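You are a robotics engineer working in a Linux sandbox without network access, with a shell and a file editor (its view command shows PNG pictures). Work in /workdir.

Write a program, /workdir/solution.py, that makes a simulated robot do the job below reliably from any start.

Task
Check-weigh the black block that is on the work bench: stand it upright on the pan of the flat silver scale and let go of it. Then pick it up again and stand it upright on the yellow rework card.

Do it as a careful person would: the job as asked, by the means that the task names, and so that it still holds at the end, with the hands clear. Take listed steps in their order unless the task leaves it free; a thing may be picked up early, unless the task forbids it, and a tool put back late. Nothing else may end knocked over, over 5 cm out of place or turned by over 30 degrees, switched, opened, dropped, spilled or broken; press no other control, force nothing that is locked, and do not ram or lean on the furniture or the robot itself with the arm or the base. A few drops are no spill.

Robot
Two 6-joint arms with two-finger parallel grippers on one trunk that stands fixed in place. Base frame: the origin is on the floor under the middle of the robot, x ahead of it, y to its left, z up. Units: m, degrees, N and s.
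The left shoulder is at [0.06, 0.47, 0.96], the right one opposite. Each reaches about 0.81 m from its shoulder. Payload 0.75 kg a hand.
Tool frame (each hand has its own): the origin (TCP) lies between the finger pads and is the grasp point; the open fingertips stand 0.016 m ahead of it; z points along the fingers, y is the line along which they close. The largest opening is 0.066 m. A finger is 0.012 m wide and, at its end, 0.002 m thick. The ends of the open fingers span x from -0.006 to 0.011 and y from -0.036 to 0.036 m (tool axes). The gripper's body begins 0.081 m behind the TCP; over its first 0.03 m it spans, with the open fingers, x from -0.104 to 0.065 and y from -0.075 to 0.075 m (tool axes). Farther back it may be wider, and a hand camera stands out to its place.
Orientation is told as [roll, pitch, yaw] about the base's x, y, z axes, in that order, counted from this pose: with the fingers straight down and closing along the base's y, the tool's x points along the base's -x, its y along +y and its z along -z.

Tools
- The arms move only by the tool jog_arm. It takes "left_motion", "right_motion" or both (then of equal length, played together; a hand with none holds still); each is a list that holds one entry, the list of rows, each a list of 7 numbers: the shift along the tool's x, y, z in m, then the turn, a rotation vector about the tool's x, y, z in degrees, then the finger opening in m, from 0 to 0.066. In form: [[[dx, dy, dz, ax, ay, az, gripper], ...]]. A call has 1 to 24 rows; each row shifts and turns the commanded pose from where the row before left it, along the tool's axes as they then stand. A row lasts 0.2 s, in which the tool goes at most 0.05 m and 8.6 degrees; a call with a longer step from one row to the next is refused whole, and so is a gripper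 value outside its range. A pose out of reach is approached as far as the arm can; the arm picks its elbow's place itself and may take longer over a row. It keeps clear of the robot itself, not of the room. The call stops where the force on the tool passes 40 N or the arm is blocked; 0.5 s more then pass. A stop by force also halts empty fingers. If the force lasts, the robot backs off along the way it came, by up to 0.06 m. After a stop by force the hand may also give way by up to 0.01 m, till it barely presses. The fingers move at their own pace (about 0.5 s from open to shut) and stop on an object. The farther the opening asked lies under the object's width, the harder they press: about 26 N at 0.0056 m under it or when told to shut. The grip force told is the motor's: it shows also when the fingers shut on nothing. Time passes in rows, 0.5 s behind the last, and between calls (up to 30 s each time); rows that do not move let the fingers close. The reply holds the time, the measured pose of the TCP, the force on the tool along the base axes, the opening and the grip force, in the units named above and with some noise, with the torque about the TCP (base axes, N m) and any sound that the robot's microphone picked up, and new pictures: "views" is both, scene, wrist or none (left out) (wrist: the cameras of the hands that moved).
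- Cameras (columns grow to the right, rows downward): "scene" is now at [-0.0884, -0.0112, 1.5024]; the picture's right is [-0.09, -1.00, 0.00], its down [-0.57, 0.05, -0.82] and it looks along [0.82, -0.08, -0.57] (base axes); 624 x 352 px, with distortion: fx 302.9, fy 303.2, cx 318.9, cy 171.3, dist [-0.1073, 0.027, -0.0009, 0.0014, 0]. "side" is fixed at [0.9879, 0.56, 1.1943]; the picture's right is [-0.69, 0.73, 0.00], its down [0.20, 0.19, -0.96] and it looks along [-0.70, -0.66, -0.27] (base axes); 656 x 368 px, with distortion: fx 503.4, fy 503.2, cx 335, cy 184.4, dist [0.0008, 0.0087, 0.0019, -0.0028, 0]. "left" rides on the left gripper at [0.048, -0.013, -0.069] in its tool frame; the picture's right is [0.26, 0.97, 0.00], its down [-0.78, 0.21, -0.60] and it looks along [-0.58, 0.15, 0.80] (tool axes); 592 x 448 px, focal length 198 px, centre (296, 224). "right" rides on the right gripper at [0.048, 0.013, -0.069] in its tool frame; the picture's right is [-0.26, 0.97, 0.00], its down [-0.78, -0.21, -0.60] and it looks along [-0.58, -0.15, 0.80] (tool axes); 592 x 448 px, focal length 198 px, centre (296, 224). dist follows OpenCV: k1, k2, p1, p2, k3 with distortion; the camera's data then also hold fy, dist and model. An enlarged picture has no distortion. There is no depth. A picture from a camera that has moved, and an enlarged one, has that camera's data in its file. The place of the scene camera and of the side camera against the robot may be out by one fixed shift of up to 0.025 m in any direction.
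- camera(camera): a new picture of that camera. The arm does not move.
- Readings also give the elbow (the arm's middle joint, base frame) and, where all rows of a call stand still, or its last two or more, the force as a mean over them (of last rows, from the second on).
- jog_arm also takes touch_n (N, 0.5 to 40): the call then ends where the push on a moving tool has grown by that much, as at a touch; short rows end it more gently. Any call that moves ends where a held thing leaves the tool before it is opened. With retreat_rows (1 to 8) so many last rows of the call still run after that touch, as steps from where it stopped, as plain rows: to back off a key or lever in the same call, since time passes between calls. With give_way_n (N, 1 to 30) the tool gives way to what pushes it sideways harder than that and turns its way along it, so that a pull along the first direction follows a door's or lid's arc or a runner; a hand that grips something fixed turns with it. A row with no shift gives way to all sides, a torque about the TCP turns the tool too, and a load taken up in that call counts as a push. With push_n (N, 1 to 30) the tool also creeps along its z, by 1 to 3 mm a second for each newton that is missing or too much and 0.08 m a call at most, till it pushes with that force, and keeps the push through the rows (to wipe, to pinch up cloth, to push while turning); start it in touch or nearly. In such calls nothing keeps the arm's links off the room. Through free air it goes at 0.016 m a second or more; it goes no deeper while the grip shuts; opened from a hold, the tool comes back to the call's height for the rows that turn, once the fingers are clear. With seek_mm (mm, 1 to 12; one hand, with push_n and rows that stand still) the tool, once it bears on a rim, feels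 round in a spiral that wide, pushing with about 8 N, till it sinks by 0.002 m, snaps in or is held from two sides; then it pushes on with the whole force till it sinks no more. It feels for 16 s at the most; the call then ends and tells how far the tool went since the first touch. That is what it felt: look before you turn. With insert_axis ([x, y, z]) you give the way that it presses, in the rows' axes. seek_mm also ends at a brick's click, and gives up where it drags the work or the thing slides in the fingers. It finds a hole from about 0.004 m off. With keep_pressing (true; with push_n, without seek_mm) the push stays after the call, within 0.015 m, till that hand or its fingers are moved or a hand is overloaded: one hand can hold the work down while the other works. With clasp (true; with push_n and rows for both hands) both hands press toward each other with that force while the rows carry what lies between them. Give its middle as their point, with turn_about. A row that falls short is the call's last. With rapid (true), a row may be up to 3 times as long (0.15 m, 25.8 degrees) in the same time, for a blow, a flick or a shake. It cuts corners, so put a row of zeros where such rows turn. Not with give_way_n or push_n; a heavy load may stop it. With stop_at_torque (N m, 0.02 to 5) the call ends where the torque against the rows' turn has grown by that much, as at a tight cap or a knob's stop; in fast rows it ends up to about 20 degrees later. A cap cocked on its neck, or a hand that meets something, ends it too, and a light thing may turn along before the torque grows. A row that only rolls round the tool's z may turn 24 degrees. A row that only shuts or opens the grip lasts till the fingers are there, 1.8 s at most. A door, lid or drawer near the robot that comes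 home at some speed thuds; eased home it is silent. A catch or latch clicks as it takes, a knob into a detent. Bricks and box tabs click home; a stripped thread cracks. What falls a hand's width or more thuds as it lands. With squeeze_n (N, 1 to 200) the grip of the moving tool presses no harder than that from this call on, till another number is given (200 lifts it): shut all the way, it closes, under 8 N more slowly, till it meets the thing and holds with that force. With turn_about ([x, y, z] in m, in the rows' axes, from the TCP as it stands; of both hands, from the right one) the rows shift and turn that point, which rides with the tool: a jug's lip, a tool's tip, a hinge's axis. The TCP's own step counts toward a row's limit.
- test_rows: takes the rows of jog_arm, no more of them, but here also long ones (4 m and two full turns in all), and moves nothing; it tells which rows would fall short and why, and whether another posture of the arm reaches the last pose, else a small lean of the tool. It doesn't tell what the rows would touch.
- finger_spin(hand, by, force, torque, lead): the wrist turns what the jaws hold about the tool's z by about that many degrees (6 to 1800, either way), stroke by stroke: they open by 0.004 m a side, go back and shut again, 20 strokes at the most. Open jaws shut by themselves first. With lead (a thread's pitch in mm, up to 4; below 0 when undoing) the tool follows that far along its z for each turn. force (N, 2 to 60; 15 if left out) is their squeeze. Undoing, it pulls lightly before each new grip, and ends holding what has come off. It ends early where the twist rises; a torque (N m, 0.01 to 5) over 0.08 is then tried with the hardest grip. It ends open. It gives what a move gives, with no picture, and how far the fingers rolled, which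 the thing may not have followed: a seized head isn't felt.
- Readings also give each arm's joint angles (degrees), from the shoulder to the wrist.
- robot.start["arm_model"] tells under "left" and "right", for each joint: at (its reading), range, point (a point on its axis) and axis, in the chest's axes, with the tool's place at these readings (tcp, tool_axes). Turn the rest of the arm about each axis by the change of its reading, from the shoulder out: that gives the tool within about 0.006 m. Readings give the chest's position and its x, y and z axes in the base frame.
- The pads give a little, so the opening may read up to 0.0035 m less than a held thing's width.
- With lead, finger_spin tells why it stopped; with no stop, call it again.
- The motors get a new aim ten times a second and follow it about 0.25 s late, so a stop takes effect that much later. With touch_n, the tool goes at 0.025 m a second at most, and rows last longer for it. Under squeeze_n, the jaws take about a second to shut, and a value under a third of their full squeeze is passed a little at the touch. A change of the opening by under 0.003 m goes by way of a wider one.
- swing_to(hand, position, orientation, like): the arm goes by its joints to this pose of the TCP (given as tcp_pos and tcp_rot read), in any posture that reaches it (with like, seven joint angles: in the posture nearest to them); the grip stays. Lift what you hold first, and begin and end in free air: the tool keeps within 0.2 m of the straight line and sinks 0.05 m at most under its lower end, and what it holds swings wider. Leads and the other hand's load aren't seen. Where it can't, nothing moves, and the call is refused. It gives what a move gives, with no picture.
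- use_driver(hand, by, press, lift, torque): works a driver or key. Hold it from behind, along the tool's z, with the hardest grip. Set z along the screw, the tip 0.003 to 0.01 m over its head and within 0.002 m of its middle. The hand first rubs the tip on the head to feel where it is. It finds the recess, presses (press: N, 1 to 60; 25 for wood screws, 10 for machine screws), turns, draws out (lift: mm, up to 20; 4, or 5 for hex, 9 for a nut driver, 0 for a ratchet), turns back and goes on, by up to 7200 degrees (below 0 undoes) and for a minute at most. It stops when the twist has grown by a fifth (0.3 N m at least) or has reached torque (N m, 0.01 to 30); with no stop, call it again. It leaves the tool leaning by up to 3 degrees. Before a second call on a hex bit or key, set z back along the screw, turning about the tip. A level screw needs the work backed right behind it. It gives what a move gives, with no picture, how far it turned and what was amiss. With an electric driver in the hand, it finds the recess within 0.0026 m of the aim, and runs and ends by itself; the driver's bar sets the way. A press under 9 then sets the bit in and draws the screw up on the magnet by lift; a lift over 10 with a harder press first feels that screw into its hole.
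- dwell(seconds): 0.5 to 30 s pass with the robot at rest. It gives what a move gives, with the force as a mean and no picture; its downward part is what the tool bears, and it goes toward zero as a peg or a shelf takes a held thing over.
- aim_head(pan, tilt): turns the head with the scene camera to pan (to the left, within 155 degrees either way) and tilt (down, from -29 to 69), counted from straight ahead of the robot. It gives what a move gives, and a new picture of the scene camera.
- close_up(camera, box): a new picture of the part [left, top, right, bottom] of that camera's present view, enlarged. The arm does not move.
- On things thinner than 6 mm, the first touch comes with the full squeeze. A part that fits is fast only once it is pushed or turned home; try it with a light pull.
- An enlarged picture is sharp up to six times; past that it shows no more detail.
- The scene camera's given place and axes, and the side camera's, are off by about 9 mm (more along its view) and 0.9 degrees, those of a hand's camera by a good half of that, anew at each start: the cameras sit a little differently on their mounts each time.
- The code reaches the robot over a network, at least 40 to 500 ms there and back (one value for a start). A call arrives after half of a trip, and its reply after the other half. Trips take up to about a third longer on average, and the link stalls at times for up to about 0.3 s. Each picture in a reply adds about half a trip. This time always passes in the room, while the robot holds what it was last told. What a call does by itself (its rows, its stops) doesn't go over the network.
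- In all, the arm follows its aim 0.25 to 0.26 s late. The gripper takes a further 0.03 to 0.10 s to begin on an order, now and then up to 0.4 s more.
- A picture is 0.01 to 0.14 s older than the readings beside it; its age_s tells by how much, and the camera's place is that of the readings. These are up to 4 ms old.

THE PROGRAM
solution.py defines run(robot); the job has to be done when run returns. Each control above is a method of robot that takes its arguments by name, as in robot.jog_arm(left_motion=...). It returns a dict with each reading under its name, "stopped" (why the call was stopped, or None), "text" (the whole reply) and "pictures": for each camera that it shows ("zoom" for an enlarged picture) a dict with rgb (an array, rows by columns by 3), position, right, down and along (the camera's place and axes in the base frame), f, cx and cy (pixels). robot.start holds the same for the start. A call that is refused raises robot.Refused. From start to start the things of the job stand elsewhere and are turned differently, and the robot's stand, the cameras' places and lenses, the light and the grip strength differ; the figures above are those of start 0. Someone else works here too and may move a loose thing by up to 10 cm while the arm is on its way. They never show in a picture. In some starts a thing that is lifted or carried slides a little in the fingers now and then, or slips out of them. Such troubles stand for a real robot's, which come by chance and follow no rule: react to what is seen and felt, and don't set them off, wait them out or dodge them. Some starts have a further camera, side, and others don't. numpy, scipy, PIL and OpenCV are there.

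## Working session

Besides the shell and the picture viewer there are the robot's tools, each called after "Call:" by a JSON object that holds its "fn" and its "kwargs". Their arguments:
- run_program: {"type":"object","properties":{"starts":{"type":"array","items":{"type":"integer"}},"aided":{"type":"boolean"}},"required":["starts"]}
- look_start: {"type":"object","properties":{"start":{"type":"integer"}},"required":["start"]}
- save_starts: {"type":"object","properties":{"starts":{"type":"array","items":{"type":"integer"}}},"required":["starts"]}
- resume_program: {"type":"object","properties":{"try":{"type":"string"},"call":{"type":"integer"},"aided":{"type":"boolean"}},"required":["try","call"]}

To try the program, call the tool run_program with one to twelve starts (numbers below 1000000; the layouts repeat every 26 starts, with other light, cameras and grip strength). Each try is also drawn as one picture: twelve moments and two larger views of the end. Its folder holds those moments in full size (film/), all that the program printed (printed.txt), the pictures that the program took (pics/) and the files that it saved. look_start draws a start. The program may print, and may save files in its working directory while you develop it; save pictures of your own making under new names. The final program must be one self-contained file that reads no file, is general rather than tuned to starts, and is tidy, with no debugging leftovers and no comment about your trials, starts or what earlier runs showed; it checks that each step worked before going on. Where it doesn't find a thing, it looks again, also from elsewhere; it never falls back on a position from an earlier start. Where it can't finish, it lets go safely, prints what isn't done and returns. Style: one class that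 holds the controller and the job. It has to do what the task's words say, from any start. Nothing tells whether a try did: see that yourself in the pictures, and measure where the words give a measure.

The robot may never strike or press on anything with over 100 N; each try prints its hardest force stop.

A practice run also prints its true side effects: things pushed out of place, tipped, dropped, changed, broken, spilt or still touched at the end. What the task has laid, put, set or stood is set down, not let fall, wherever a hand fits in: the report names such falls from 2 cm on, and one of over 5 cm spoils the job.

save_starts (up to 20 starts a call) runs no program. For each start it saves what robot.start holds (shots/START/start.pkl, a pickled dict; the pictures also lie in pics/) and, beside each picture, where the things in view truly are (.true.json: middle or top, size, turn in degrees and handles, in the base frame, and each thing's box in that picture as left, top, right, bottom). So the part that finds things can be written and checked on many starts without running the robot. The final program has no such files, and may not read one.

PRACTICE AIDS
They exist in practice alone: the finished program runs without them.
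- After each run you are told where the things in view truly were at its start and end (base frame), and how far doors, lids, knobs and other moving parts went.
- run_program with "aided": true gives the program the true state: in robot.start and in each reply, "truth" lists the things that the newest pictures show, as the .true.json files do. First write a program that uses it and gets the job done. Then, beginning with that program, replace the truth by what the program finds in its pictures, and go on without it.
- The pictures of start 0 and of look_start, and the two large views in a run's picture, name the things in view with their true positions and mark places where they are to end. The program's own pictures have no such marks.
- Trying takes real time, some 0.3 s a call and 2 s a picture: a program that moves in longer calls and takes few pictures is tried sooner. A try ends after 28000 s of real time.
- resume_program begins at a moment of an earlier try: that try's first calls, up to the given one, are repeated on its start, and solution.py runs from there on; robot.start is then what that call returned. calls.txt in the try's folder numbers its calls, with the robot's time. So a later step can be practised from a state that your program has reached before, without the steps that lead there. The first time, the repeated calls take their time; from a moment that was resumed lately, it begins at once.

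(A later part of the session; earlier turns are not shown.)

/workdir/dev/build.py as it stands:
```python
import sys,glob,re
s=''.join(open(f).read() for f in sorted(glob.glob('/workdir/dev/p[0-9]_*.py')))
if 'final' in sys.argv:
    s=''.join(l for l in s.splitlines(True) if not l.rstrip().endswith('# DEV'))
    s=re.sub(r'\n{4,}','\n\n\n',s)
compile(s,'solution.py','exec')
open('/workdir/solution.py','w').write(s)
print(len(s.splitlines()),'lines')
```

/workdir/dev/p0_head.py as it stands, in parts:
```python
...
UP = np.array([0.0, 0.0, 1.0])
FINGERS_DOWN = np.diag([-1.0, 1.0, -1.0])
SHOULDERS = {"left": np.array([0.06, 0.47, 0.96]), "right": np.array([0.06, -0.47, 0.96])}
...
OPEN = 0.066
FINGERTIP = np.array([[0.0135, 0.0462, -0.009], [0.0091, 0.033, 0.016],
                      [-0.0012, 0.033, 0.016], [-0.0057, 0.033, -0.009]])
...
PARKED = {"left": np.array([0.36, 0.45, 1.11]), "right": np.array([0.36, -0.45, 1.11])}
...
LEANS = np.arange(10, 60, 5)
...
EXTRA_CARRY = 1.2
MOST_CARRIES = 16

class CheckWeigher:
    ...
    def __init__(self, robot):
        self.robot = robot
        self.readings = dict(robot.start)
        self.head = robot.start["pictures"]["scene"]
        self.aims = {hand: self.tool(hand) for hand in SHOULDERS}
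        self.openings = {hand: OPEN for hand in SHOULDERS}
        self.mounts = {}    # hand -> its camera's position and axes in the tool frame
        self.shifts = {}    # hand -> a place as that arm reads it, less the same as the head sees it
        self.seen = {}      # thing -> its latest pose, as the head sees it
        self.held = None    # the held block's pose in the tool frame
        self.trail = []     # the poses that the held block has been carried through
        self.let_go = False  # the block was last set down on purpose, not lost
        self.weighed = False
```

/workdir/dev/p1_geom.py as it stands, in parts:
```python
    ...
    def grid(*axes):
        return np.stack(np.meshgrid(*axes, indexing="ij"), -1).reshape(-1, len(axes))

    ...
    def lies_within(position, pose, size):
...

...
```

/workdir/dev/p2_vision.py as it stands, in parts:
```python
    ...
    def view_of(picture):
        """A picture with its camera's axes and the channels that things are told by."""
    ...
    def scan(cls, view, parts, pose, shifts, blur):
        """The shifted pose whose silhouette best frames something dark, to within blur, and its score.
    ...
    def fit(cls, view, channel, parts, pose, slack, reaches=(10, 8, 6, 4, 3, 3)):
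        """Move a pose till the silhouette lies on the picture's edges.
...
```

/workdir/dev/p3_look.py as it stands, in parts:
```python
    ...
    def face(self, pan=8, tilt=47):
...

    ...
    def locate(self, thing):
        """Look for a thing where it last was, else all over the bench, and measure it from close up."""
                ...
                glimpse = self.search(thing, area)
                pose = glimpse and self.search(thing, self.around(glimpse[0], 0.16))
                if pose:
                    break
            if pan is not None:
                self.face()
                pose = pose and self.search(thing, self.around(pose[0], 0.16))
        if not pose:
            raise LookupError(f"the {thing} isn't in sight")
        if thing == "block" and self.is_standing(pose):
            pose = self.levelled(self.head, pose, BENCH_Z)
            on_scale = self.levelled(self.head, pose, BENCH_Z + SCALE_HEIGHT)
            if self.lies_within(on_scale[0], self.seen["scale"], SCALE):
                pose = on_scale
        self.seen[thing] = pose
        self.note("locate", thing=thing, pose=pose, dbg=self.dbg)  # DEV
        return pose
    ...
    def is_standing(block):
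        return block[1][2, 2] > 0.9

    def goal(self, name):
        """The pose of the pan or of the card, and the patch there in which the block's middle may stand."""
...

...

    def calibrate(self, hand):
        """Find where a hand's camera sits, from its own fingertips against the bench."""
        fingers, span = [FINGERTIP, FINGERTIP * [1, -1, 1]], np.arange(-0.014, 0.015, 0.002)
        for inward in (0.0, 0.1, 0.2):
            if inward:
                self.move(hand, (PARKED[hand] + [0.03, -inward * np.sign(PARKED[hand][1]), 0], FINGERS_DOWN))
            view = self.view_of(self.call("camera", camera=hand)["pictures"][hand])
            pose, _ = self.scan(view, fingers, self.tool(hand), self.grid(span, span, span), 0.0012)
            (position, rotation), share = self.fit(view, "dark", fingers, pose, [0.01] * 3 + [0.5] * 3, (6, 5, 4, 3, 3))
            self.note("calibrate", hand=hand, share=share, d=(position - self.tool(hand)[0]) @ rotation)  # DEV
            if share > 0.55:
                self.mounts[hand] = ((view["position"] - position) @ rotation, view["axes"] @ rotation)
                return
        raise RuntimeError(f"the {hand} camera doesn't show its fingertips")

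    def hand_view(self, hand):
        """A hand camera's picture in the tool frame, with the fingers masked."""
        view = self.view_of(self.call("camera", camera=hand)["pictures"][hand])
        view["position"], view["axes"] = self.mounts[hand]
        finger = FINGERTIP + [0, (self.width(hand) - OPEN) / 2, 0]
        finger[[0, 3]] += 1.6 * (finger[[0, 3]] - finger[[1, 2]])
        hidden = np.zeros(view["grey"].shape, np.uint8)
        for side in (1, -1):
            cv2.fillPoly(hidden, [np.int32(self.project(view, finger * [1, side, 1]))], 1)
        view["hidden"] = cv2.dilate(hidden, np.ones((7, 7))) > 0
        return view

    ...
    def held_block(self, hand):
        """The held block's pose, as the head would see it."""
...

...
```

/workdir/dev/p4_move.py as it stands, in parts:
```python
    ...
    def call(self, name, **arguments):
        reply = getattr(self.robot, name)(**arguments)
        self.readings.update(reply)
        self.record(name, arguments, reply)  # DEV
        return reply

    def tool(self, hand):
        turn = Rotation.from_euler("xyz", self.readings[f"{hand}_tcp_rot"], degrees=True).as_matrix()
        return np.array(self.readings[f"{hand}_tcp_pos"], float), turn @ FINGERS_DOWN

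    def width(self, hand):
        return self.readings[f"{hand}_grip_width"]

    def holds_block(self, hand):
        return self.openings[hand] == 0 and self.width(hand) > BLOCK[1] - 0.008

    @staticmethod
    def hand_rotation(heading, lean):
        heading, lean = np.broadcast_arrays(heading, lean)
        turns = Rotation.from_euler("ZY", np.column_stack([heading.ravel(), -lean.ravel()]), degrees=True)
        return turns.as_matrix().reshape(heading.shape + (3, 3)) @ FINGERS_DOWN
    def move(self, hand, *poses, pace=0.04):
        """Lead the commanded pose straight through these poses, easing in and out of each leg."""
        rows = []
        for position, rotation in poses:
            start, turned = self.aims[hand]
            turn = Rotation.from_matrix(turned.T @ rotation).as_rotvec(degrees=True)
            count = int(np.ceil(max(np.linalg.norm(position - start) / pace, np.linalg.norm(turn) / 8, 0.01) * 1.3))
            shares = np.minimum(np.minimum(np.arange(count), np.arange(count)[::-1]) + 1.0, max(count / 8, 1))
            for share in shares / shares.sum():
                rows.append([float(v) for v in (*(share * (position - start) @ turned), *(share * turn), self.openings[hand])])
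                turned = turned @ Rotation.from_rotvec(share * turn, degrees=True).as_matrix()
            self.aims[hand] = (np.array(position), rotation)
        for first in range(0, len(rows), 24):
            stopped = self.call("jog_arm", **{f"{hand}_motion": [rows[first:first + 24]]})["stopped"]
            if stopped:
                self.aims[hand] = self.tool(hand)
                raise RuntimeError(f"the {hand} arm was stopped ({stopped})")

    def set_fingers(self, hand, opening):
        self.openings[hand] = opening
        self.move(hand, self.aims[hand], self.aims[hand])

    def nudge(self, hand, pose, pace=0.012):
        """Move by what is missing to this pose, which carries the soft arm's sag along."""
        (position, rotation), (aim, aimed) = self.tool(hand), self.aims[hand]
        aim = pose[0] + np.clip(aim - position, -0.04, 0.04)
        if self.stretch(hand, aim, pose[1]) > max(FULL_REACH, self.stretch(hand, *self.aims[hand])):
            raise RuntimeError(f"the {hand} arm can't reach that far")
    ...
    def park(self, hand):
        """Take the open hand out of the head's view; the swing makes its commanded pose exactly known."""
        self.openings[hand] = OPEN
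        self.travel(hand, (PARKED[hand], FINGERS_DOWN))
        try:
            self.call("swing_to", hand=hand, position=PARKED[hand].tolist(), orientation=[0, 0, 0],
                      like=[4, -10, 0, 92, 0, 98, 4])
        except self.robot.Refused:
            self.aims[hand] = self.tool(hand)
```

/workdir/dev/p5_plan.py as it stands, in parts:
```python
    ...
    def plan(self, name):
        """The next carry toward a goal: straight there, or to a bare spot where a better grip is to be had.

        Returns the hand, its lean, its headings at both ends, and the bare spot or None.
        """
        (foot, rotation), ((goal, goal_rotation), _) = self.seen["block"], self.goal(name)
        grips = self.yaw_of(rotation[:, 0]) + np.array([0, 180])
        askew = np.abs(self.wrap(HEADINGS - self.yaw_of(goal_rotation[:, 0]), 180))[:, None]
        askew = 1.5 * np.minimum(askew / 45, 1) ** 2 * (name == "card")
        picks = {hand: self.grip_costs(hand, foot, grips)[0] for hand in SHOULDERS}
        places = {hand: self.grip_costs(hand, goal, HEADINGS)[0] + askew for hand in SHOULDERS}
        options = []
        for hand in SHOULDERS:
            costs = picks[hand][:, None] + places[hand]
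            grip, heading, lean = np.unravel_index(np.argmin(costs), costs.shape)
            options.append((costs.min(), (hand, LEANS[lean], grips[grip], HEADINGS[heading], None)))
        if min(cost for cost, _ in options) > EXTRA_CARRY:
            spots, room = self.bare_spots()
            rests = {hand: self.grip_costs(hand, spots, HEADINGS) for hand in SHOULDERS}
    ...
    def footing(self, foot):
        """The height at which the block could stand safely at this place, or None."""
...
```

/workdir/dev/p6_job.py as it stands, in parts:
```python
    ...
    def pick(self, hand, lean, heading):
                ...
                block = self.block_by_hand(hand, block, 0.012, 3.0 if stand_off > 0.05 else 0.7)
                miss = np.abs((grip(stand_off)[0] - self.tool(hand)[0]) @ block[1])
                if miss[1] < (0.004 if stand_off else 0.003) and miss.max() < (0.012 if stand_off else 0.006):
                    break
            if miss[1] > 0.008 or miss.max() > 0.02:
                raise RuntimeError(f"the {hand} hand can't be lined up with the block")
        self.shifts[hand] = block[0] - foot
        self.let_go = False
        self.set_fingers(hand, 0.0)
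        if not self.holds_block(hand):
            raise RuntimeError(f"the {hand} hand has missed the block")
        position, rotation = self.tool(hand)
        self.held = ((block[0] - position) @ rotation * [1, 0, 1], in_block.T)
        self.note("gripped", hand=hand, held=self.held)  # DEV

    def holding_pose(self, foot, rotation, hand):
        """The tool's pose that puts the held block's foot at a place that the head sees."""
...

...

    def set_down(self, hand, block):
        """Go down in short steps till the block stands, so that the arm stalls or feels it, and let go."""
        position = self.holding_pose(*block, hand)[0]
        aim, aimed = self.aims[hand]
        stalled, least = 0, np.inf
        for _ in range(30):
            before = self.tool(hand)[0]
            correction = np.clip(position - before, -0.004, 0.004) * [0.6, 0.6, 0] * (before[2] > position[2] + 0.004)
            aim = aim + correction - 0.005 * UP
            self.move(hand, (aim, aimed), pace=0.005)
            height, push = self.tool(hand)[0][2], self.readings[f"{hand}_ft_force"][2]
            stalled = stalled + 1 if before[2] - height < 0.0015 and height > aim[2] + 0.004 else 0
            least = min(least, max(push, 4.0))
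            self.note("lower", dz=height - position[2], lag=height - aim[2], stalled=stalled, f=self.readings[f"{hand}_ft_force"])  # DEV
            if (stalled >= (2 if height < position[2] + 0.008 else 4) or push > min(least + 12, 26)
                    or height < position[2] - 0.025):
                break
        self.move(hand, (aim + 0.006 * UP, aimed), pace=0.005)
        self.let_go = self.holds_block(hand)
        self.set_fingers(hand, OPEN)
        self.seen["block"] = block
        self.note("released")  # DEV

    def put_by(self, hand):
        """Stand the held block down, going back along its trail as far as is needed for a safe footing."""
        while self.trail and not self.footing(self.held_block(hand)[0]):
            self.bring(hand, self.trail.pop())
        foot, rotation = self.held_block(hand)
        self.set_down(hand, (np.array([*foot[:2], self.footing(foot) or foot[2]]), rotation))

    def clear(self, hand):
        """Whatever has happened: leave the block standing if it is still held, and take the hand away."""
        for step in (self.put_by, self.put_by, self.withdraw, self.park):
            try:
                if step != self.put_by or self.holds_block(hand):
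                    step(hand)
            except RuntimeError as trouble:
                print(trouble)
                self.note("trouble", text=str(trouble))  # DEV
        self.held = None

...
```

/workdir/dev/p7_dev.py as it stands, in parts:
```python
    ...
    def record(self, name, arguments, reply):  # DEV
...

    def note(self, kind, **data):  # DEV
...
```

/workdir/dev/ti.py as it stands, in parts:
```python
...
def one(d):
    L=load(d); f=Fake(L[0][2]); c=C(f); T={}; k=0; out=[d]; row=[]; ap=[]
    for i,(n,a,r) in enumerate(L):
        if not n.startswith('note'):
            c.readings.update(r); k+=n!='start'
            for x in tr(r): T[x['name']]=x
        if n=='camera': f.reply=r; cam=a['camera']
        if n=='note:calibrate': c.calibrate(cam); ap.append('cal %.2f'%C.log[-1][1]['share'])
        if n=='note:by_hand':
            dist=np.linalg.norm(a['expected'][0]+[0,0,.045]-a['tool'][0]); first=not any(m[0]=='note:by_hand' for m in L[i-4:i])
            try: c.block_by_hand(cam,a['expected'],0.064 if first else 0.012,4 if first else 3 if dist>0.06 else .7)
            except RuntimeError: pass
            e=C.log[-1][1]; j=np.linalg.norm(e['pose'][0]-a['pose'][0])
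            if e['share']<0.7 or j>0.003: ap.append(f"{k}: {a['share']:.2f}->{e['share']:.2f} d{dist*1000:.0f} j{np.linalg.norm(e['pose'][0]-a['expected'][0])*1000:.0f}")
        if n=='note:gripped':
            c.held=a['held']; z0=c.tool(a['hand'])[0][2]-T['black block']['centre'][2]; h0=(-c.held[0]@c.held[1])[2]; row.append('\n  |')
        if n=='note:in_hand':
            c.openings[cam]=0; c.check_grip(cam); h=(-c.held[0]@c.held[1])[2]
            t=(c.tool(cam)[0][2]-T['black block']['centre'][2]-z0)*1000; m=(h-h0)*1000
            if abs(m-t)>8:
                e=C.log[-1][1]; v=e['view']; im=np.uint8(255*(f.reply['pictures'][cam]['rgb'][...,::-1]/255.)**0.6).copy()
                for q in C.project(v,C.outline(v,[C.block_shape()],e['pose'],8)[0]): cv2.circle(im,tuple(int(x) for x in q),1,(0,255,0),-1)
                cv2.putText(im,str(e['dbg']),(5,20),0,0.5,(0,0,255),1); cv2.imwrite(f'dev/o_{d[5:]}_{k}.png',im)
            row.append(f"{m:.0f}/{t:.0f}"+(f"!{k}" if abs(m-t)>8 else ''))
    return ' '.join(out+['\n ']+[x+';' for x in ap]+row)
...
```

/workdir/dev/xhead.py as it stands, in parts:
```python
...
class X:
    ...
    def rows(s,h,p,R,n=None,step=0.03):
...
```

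```bash
cd /workdir; cp -r dev /tmp/dev_bak_009; python3 - <<'EOF'
import re
def sub(f,a,b):
    s=open(f).read(); assert s.count(a)==1,(f,a,s.count(a)); open(f,'w').write(s.replace(a,b))
# calls and retries
sub('dev/p4_move.py','''        reply = getattr(self.robot, name)(**arguments)
        self.readings.update(reply)
        self.record(name, arguments, reply)  # DEV
        return reply
''','''        try:
            reply = getattr(self.robot, name)(**arguments)
        except self.robot.Refused as refusal:
            raise RuntimeError(f"{name} was refused ({refusal})") from None
        self.readings.update(reply)
        self.record(name, arguments, reply)  # DEV
        return reply

    def attempt(self, step, *arguments, tries=1):
        """Whether a step went through within so many tries; what went wrong is told."""
        for _ in range(tries):
            try:
                step(*arguments)
                return True
            except RuntimeError as trouble:
                print(trouble)
                self.note("trouble", text=str(trouble))  # DEV
        return False
''')
sub('dev/p4_move.py','''        for first in range(0, len(rows), 24):
            stopped = self.call("jog_arm", **{f"{hand}_motion": [rows[first:first + 24]]})["stopped"]
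            if stopped:
                self.aims[hand] = self.tool(hand)
                raise RuntimeError(f"the {hand} arm was stopped ({stopped})")

    def set_fingers(self, hand, opening):
        self.openings[hand] = opening
        self.move(hand, self.aims[hand], self.aims[hand])
''','''        try:
            for first in range(0, len(rows), 24):
                stopped = self.call("jog_arm", **{f"{hand}_motion": [rows[first:first + 24]]})["stopped"]
                if stopped:
                    raise RuntimeError(f"the {hand} arm was stopped ({stopped})")
        except RuntimeError:
            self.aims[hand] = self.tool(hand)
            raise

    def set_fingers(self, hand, opening):
        self.openings[hand] = opening
        self.move(hand, self.aims[hand], self.aims[hand])
        if self.width(hand) < opening - 0.008:
            raise RuntimeError(f"the {hand} hand hasn't opened")
''')
sub('dev/p4_move.py','''        except self.robot.Refused:
            self.aims[hand] = self.tool(hand)
''','''        except RuntimeError:
            self.aims[hand] = self.tool(hand)
''')
# job
s=open('dev/p6_job.py').read()
a=s.index('    def set_down(')
s=s[:a]+'''    def set_down(self, hand, block):
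        """Go down in short steps till the block stands, so that the arm stalls or feels it, and let go."""
        position = self.holding_pose(*block, hand)[0]

        def shift(by):
            self.move(hand, (self.aims[hand][0] + by, self.aims[hand][1]), pace=0.005)

        stalled, least = 0, np.inf
        for _ in range(30):
            before = self.tool(hand)[0]
            correction = np.clip(position - before, -0.004, 0.004) * [0.6, 0.6, 0] * (before[2] > position[2] + 0.004)
            self.attempt(shift, correction - 0.005 * UP)
            height, push = self.tool(hand)[0][2], self.readings[f"{hand}_ft_force"][2]
            stalled = stalled + 1 if before[2] - height < 0.0015 and height > self.aims[hand][0][2] + 0.004 else 0
            least = min(least, max(push, 4.0))
            self.note("lower", dz=height - position[2], lag=height - self.aims[hand][0][2], stalled=stalled, f=self.readings[f"{hand}_ft_force"])  # DEV
            if (stalled >= (2 if height < position[2] + 0.008 else 4) or push > min(least + 12, 26)
                    or height < position[2] - 0.025):
                break
        self.attempt(shift, 0.006 * UP)
        self.let_go = self.holds_block(hand)
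        self.attempt(self.set_fingers, hand, OPEN, tries=3)
        self.seen["block"] = block
        self.note("released")  # DEV

    def put_by(self, hand):
        """Stand the held block down, going back along its trail as far as is needed for a safe footing."""
        while self.trail and self.holds_block(hand) and not self.footing(self.held_block(hand)[0]):
            self.attempt(self.bring, hand, self.trail.pop())
        if self.holds_block(hand):
            foot, rotation = self.held_block(hand)
            self.set_down(hand, (np.array([*foot[:2], self.footing(foot) or foot[2]]), rotation))

    def clear(self, hand):
        """Whatever has happened: leave the block standing if it is still held, and take the hand away."""
        self.put_by(hand)
        self.held, self.trail = None, []
        self.attempt(self.withdraw, hand, tries=2)
        self.attempt(self.park, hand, tries=3)

    def stands_on(self, name):
        block, (pose, room) = self.seen["block"], self.goal(name)
        return self.is_standing(block) and bool(self.lies_within(block[0], pose, room))

    def work(self):
        """Look, carry the block one stage on, and look again, till it has stood on the pan and stands on the card."""
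        for hand in SHOULDERS:
            self.attempt(self.park, hand, tries=3)
        self.face()
        for _ in range(MOST_CARRIES):
            for thing in ("scale", "block", "card"):
                self.locate(thing)
            if self.let_go and self.weighed and self.stands_on("card"):
                return
            self.weighed |= self.let_go and self.stands_on("pan")
            name = "card" if self.weighed else "pan"
            if not self.is_standing(self.seen["block"]):
                raise RuntimeError("the block has fallen over")
            hand, lean, grip_heading, heading, spot = self.plan(name)
            if self.attempt(self.pick, hand, lean, grip_heading):
                self.failed_grips = []
                self.attempt(self.carry, hand, name, heading, spot)
            else:
                self.failed_grips.append((hand, lean))
            self.clear(hand)
        raise RuntimeError("too many tries have failed")

    def run(self):
        try:
            self.work()
        except RuntimeError as trouble:
            missing = "put on the rework card" if self.weighed else "weighed, nor put on the rework card"
            print(f"Not done: the block hasn't been {missing}, because {trouble}.")
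        else:
            print("Done: the block was stood on the scale and now stands on the rework card.")
'''
open('dev/p6_job.py','w').write(s)
sub('dev/p6_job.py','''        self.set_fingers(hand, 0.0)
        if not self.holds_block(hand):
            raise RuntimeError(f"the {hand} hand has missed the block")
''','''        self.attempt(self.set_fingers, hand, 0.0, tries=2)
        if not self.holds_block(hand):
            raise RuntimeError(f"the {hand} hand has missed the block")
''')
sub('dev/p3_look.py','raise LookupError(','raise RuntimeError(')
sub('dev/p5_plan.py','raise LookupError(','raise RuntimeError(')
sub('dev/p5_plan.py','''        places = {hand:''','''        for hand, lean in self.failed_grips:
            picks[hand] += np.abs(LEANS - lean) <= 5
        places = {hand:''')
sub('dev/p0_head.py','''        self.let_go = False  # the block was last set down on purpose, not lost
''','''        self.failed_grips = []  # the hands and leans that have failed since the last grip
        self.let_go = False  # the block was last set down on purpose, not lost
''')
sub('dev/p0_head.py','MOST_CARRIES = 16','MOST_CARRIES = 30')
EOF
python3 dev/build.py; for d in runs/00[789]_start*; do python3 dev/an.py 1 $d 2>/dev/null | grep calibrate | awk '{printf "%s %s  ",$3,$4}'; done; echo
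```

```text
939 lines
left 0.62  left 0.64  left 0.65  right 0.65  right 0.66  left 0.64  left 0.61  right 0.67  left 0.64  right 0.64  left 0.62  right 0.66  left 0.64  left 0.64  right 0.59  right 0.64  left 0.65  right 0.65  left 0.66  right 0.65  left 0.65  right 0.65  left 0.64  right 0.68  right 0.66  left 0.65  right 0.64  left 0.67  
```

```bash
cd /workdir; python3 - <<'EOF'
def sub(f,a,b):
    s=open(f).read(); assert s.count(a)==1,(f,a,s.count(a)); open(f,'w').write(s.replace(a,b))
s=open('dev/p3_look.py').read()
a=s.index('    def calibrate('); b=s.index('    def hand_view(')
s=s[:a]+'''    def calibrate(self, hand):
        """Find where a hand's camera sits, from its own fingertips against the bench."""
        fingers, span = [FINGERTIP, FINGERTIP * [1, -1, 1]], np.arange(-0.014, 0.015, 0.002)
        best = 0.4
        for inward in (0.0, 0.1, 0.2):
            if inward:
                self.move(hand, (PARKED[hand] + [0.03, -inward * np.sign(PARKED[hand][1]), 0], FINGERS_DOWN))
            view = self.view_of(self.call("camera", camera=hand)["pictures"][hand])
            pose, _ = self.scan(view, fingers, self.tool(hand), self.grid(span, span, span), 0.0012)
            (position, rotation), share = self.fit(view, "dark", fingers, pose, [0.01] * 3 + [0.5] * 3, (6, 5, 4, 3, 3))
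            self.note("calibrate", hand=hand, share=share, d=(position - self.tool(hand)[0]) @ rotation)  # DEV
            if share > best:
                best, self.mounts[hand] = share, ((view["position"] - position) @ rotation, view["axes"] @ rotation)
            if share > 0.55:
                break
        if hand not in self.mounts:
            raise RuntimeError(f"the {hand} camera doesn't show its fingertips")

'''+s[b:]
open('dev/p3_look.py','w').write(s)
EOF
python3 dev/build.py
```

```text
942 lines
```

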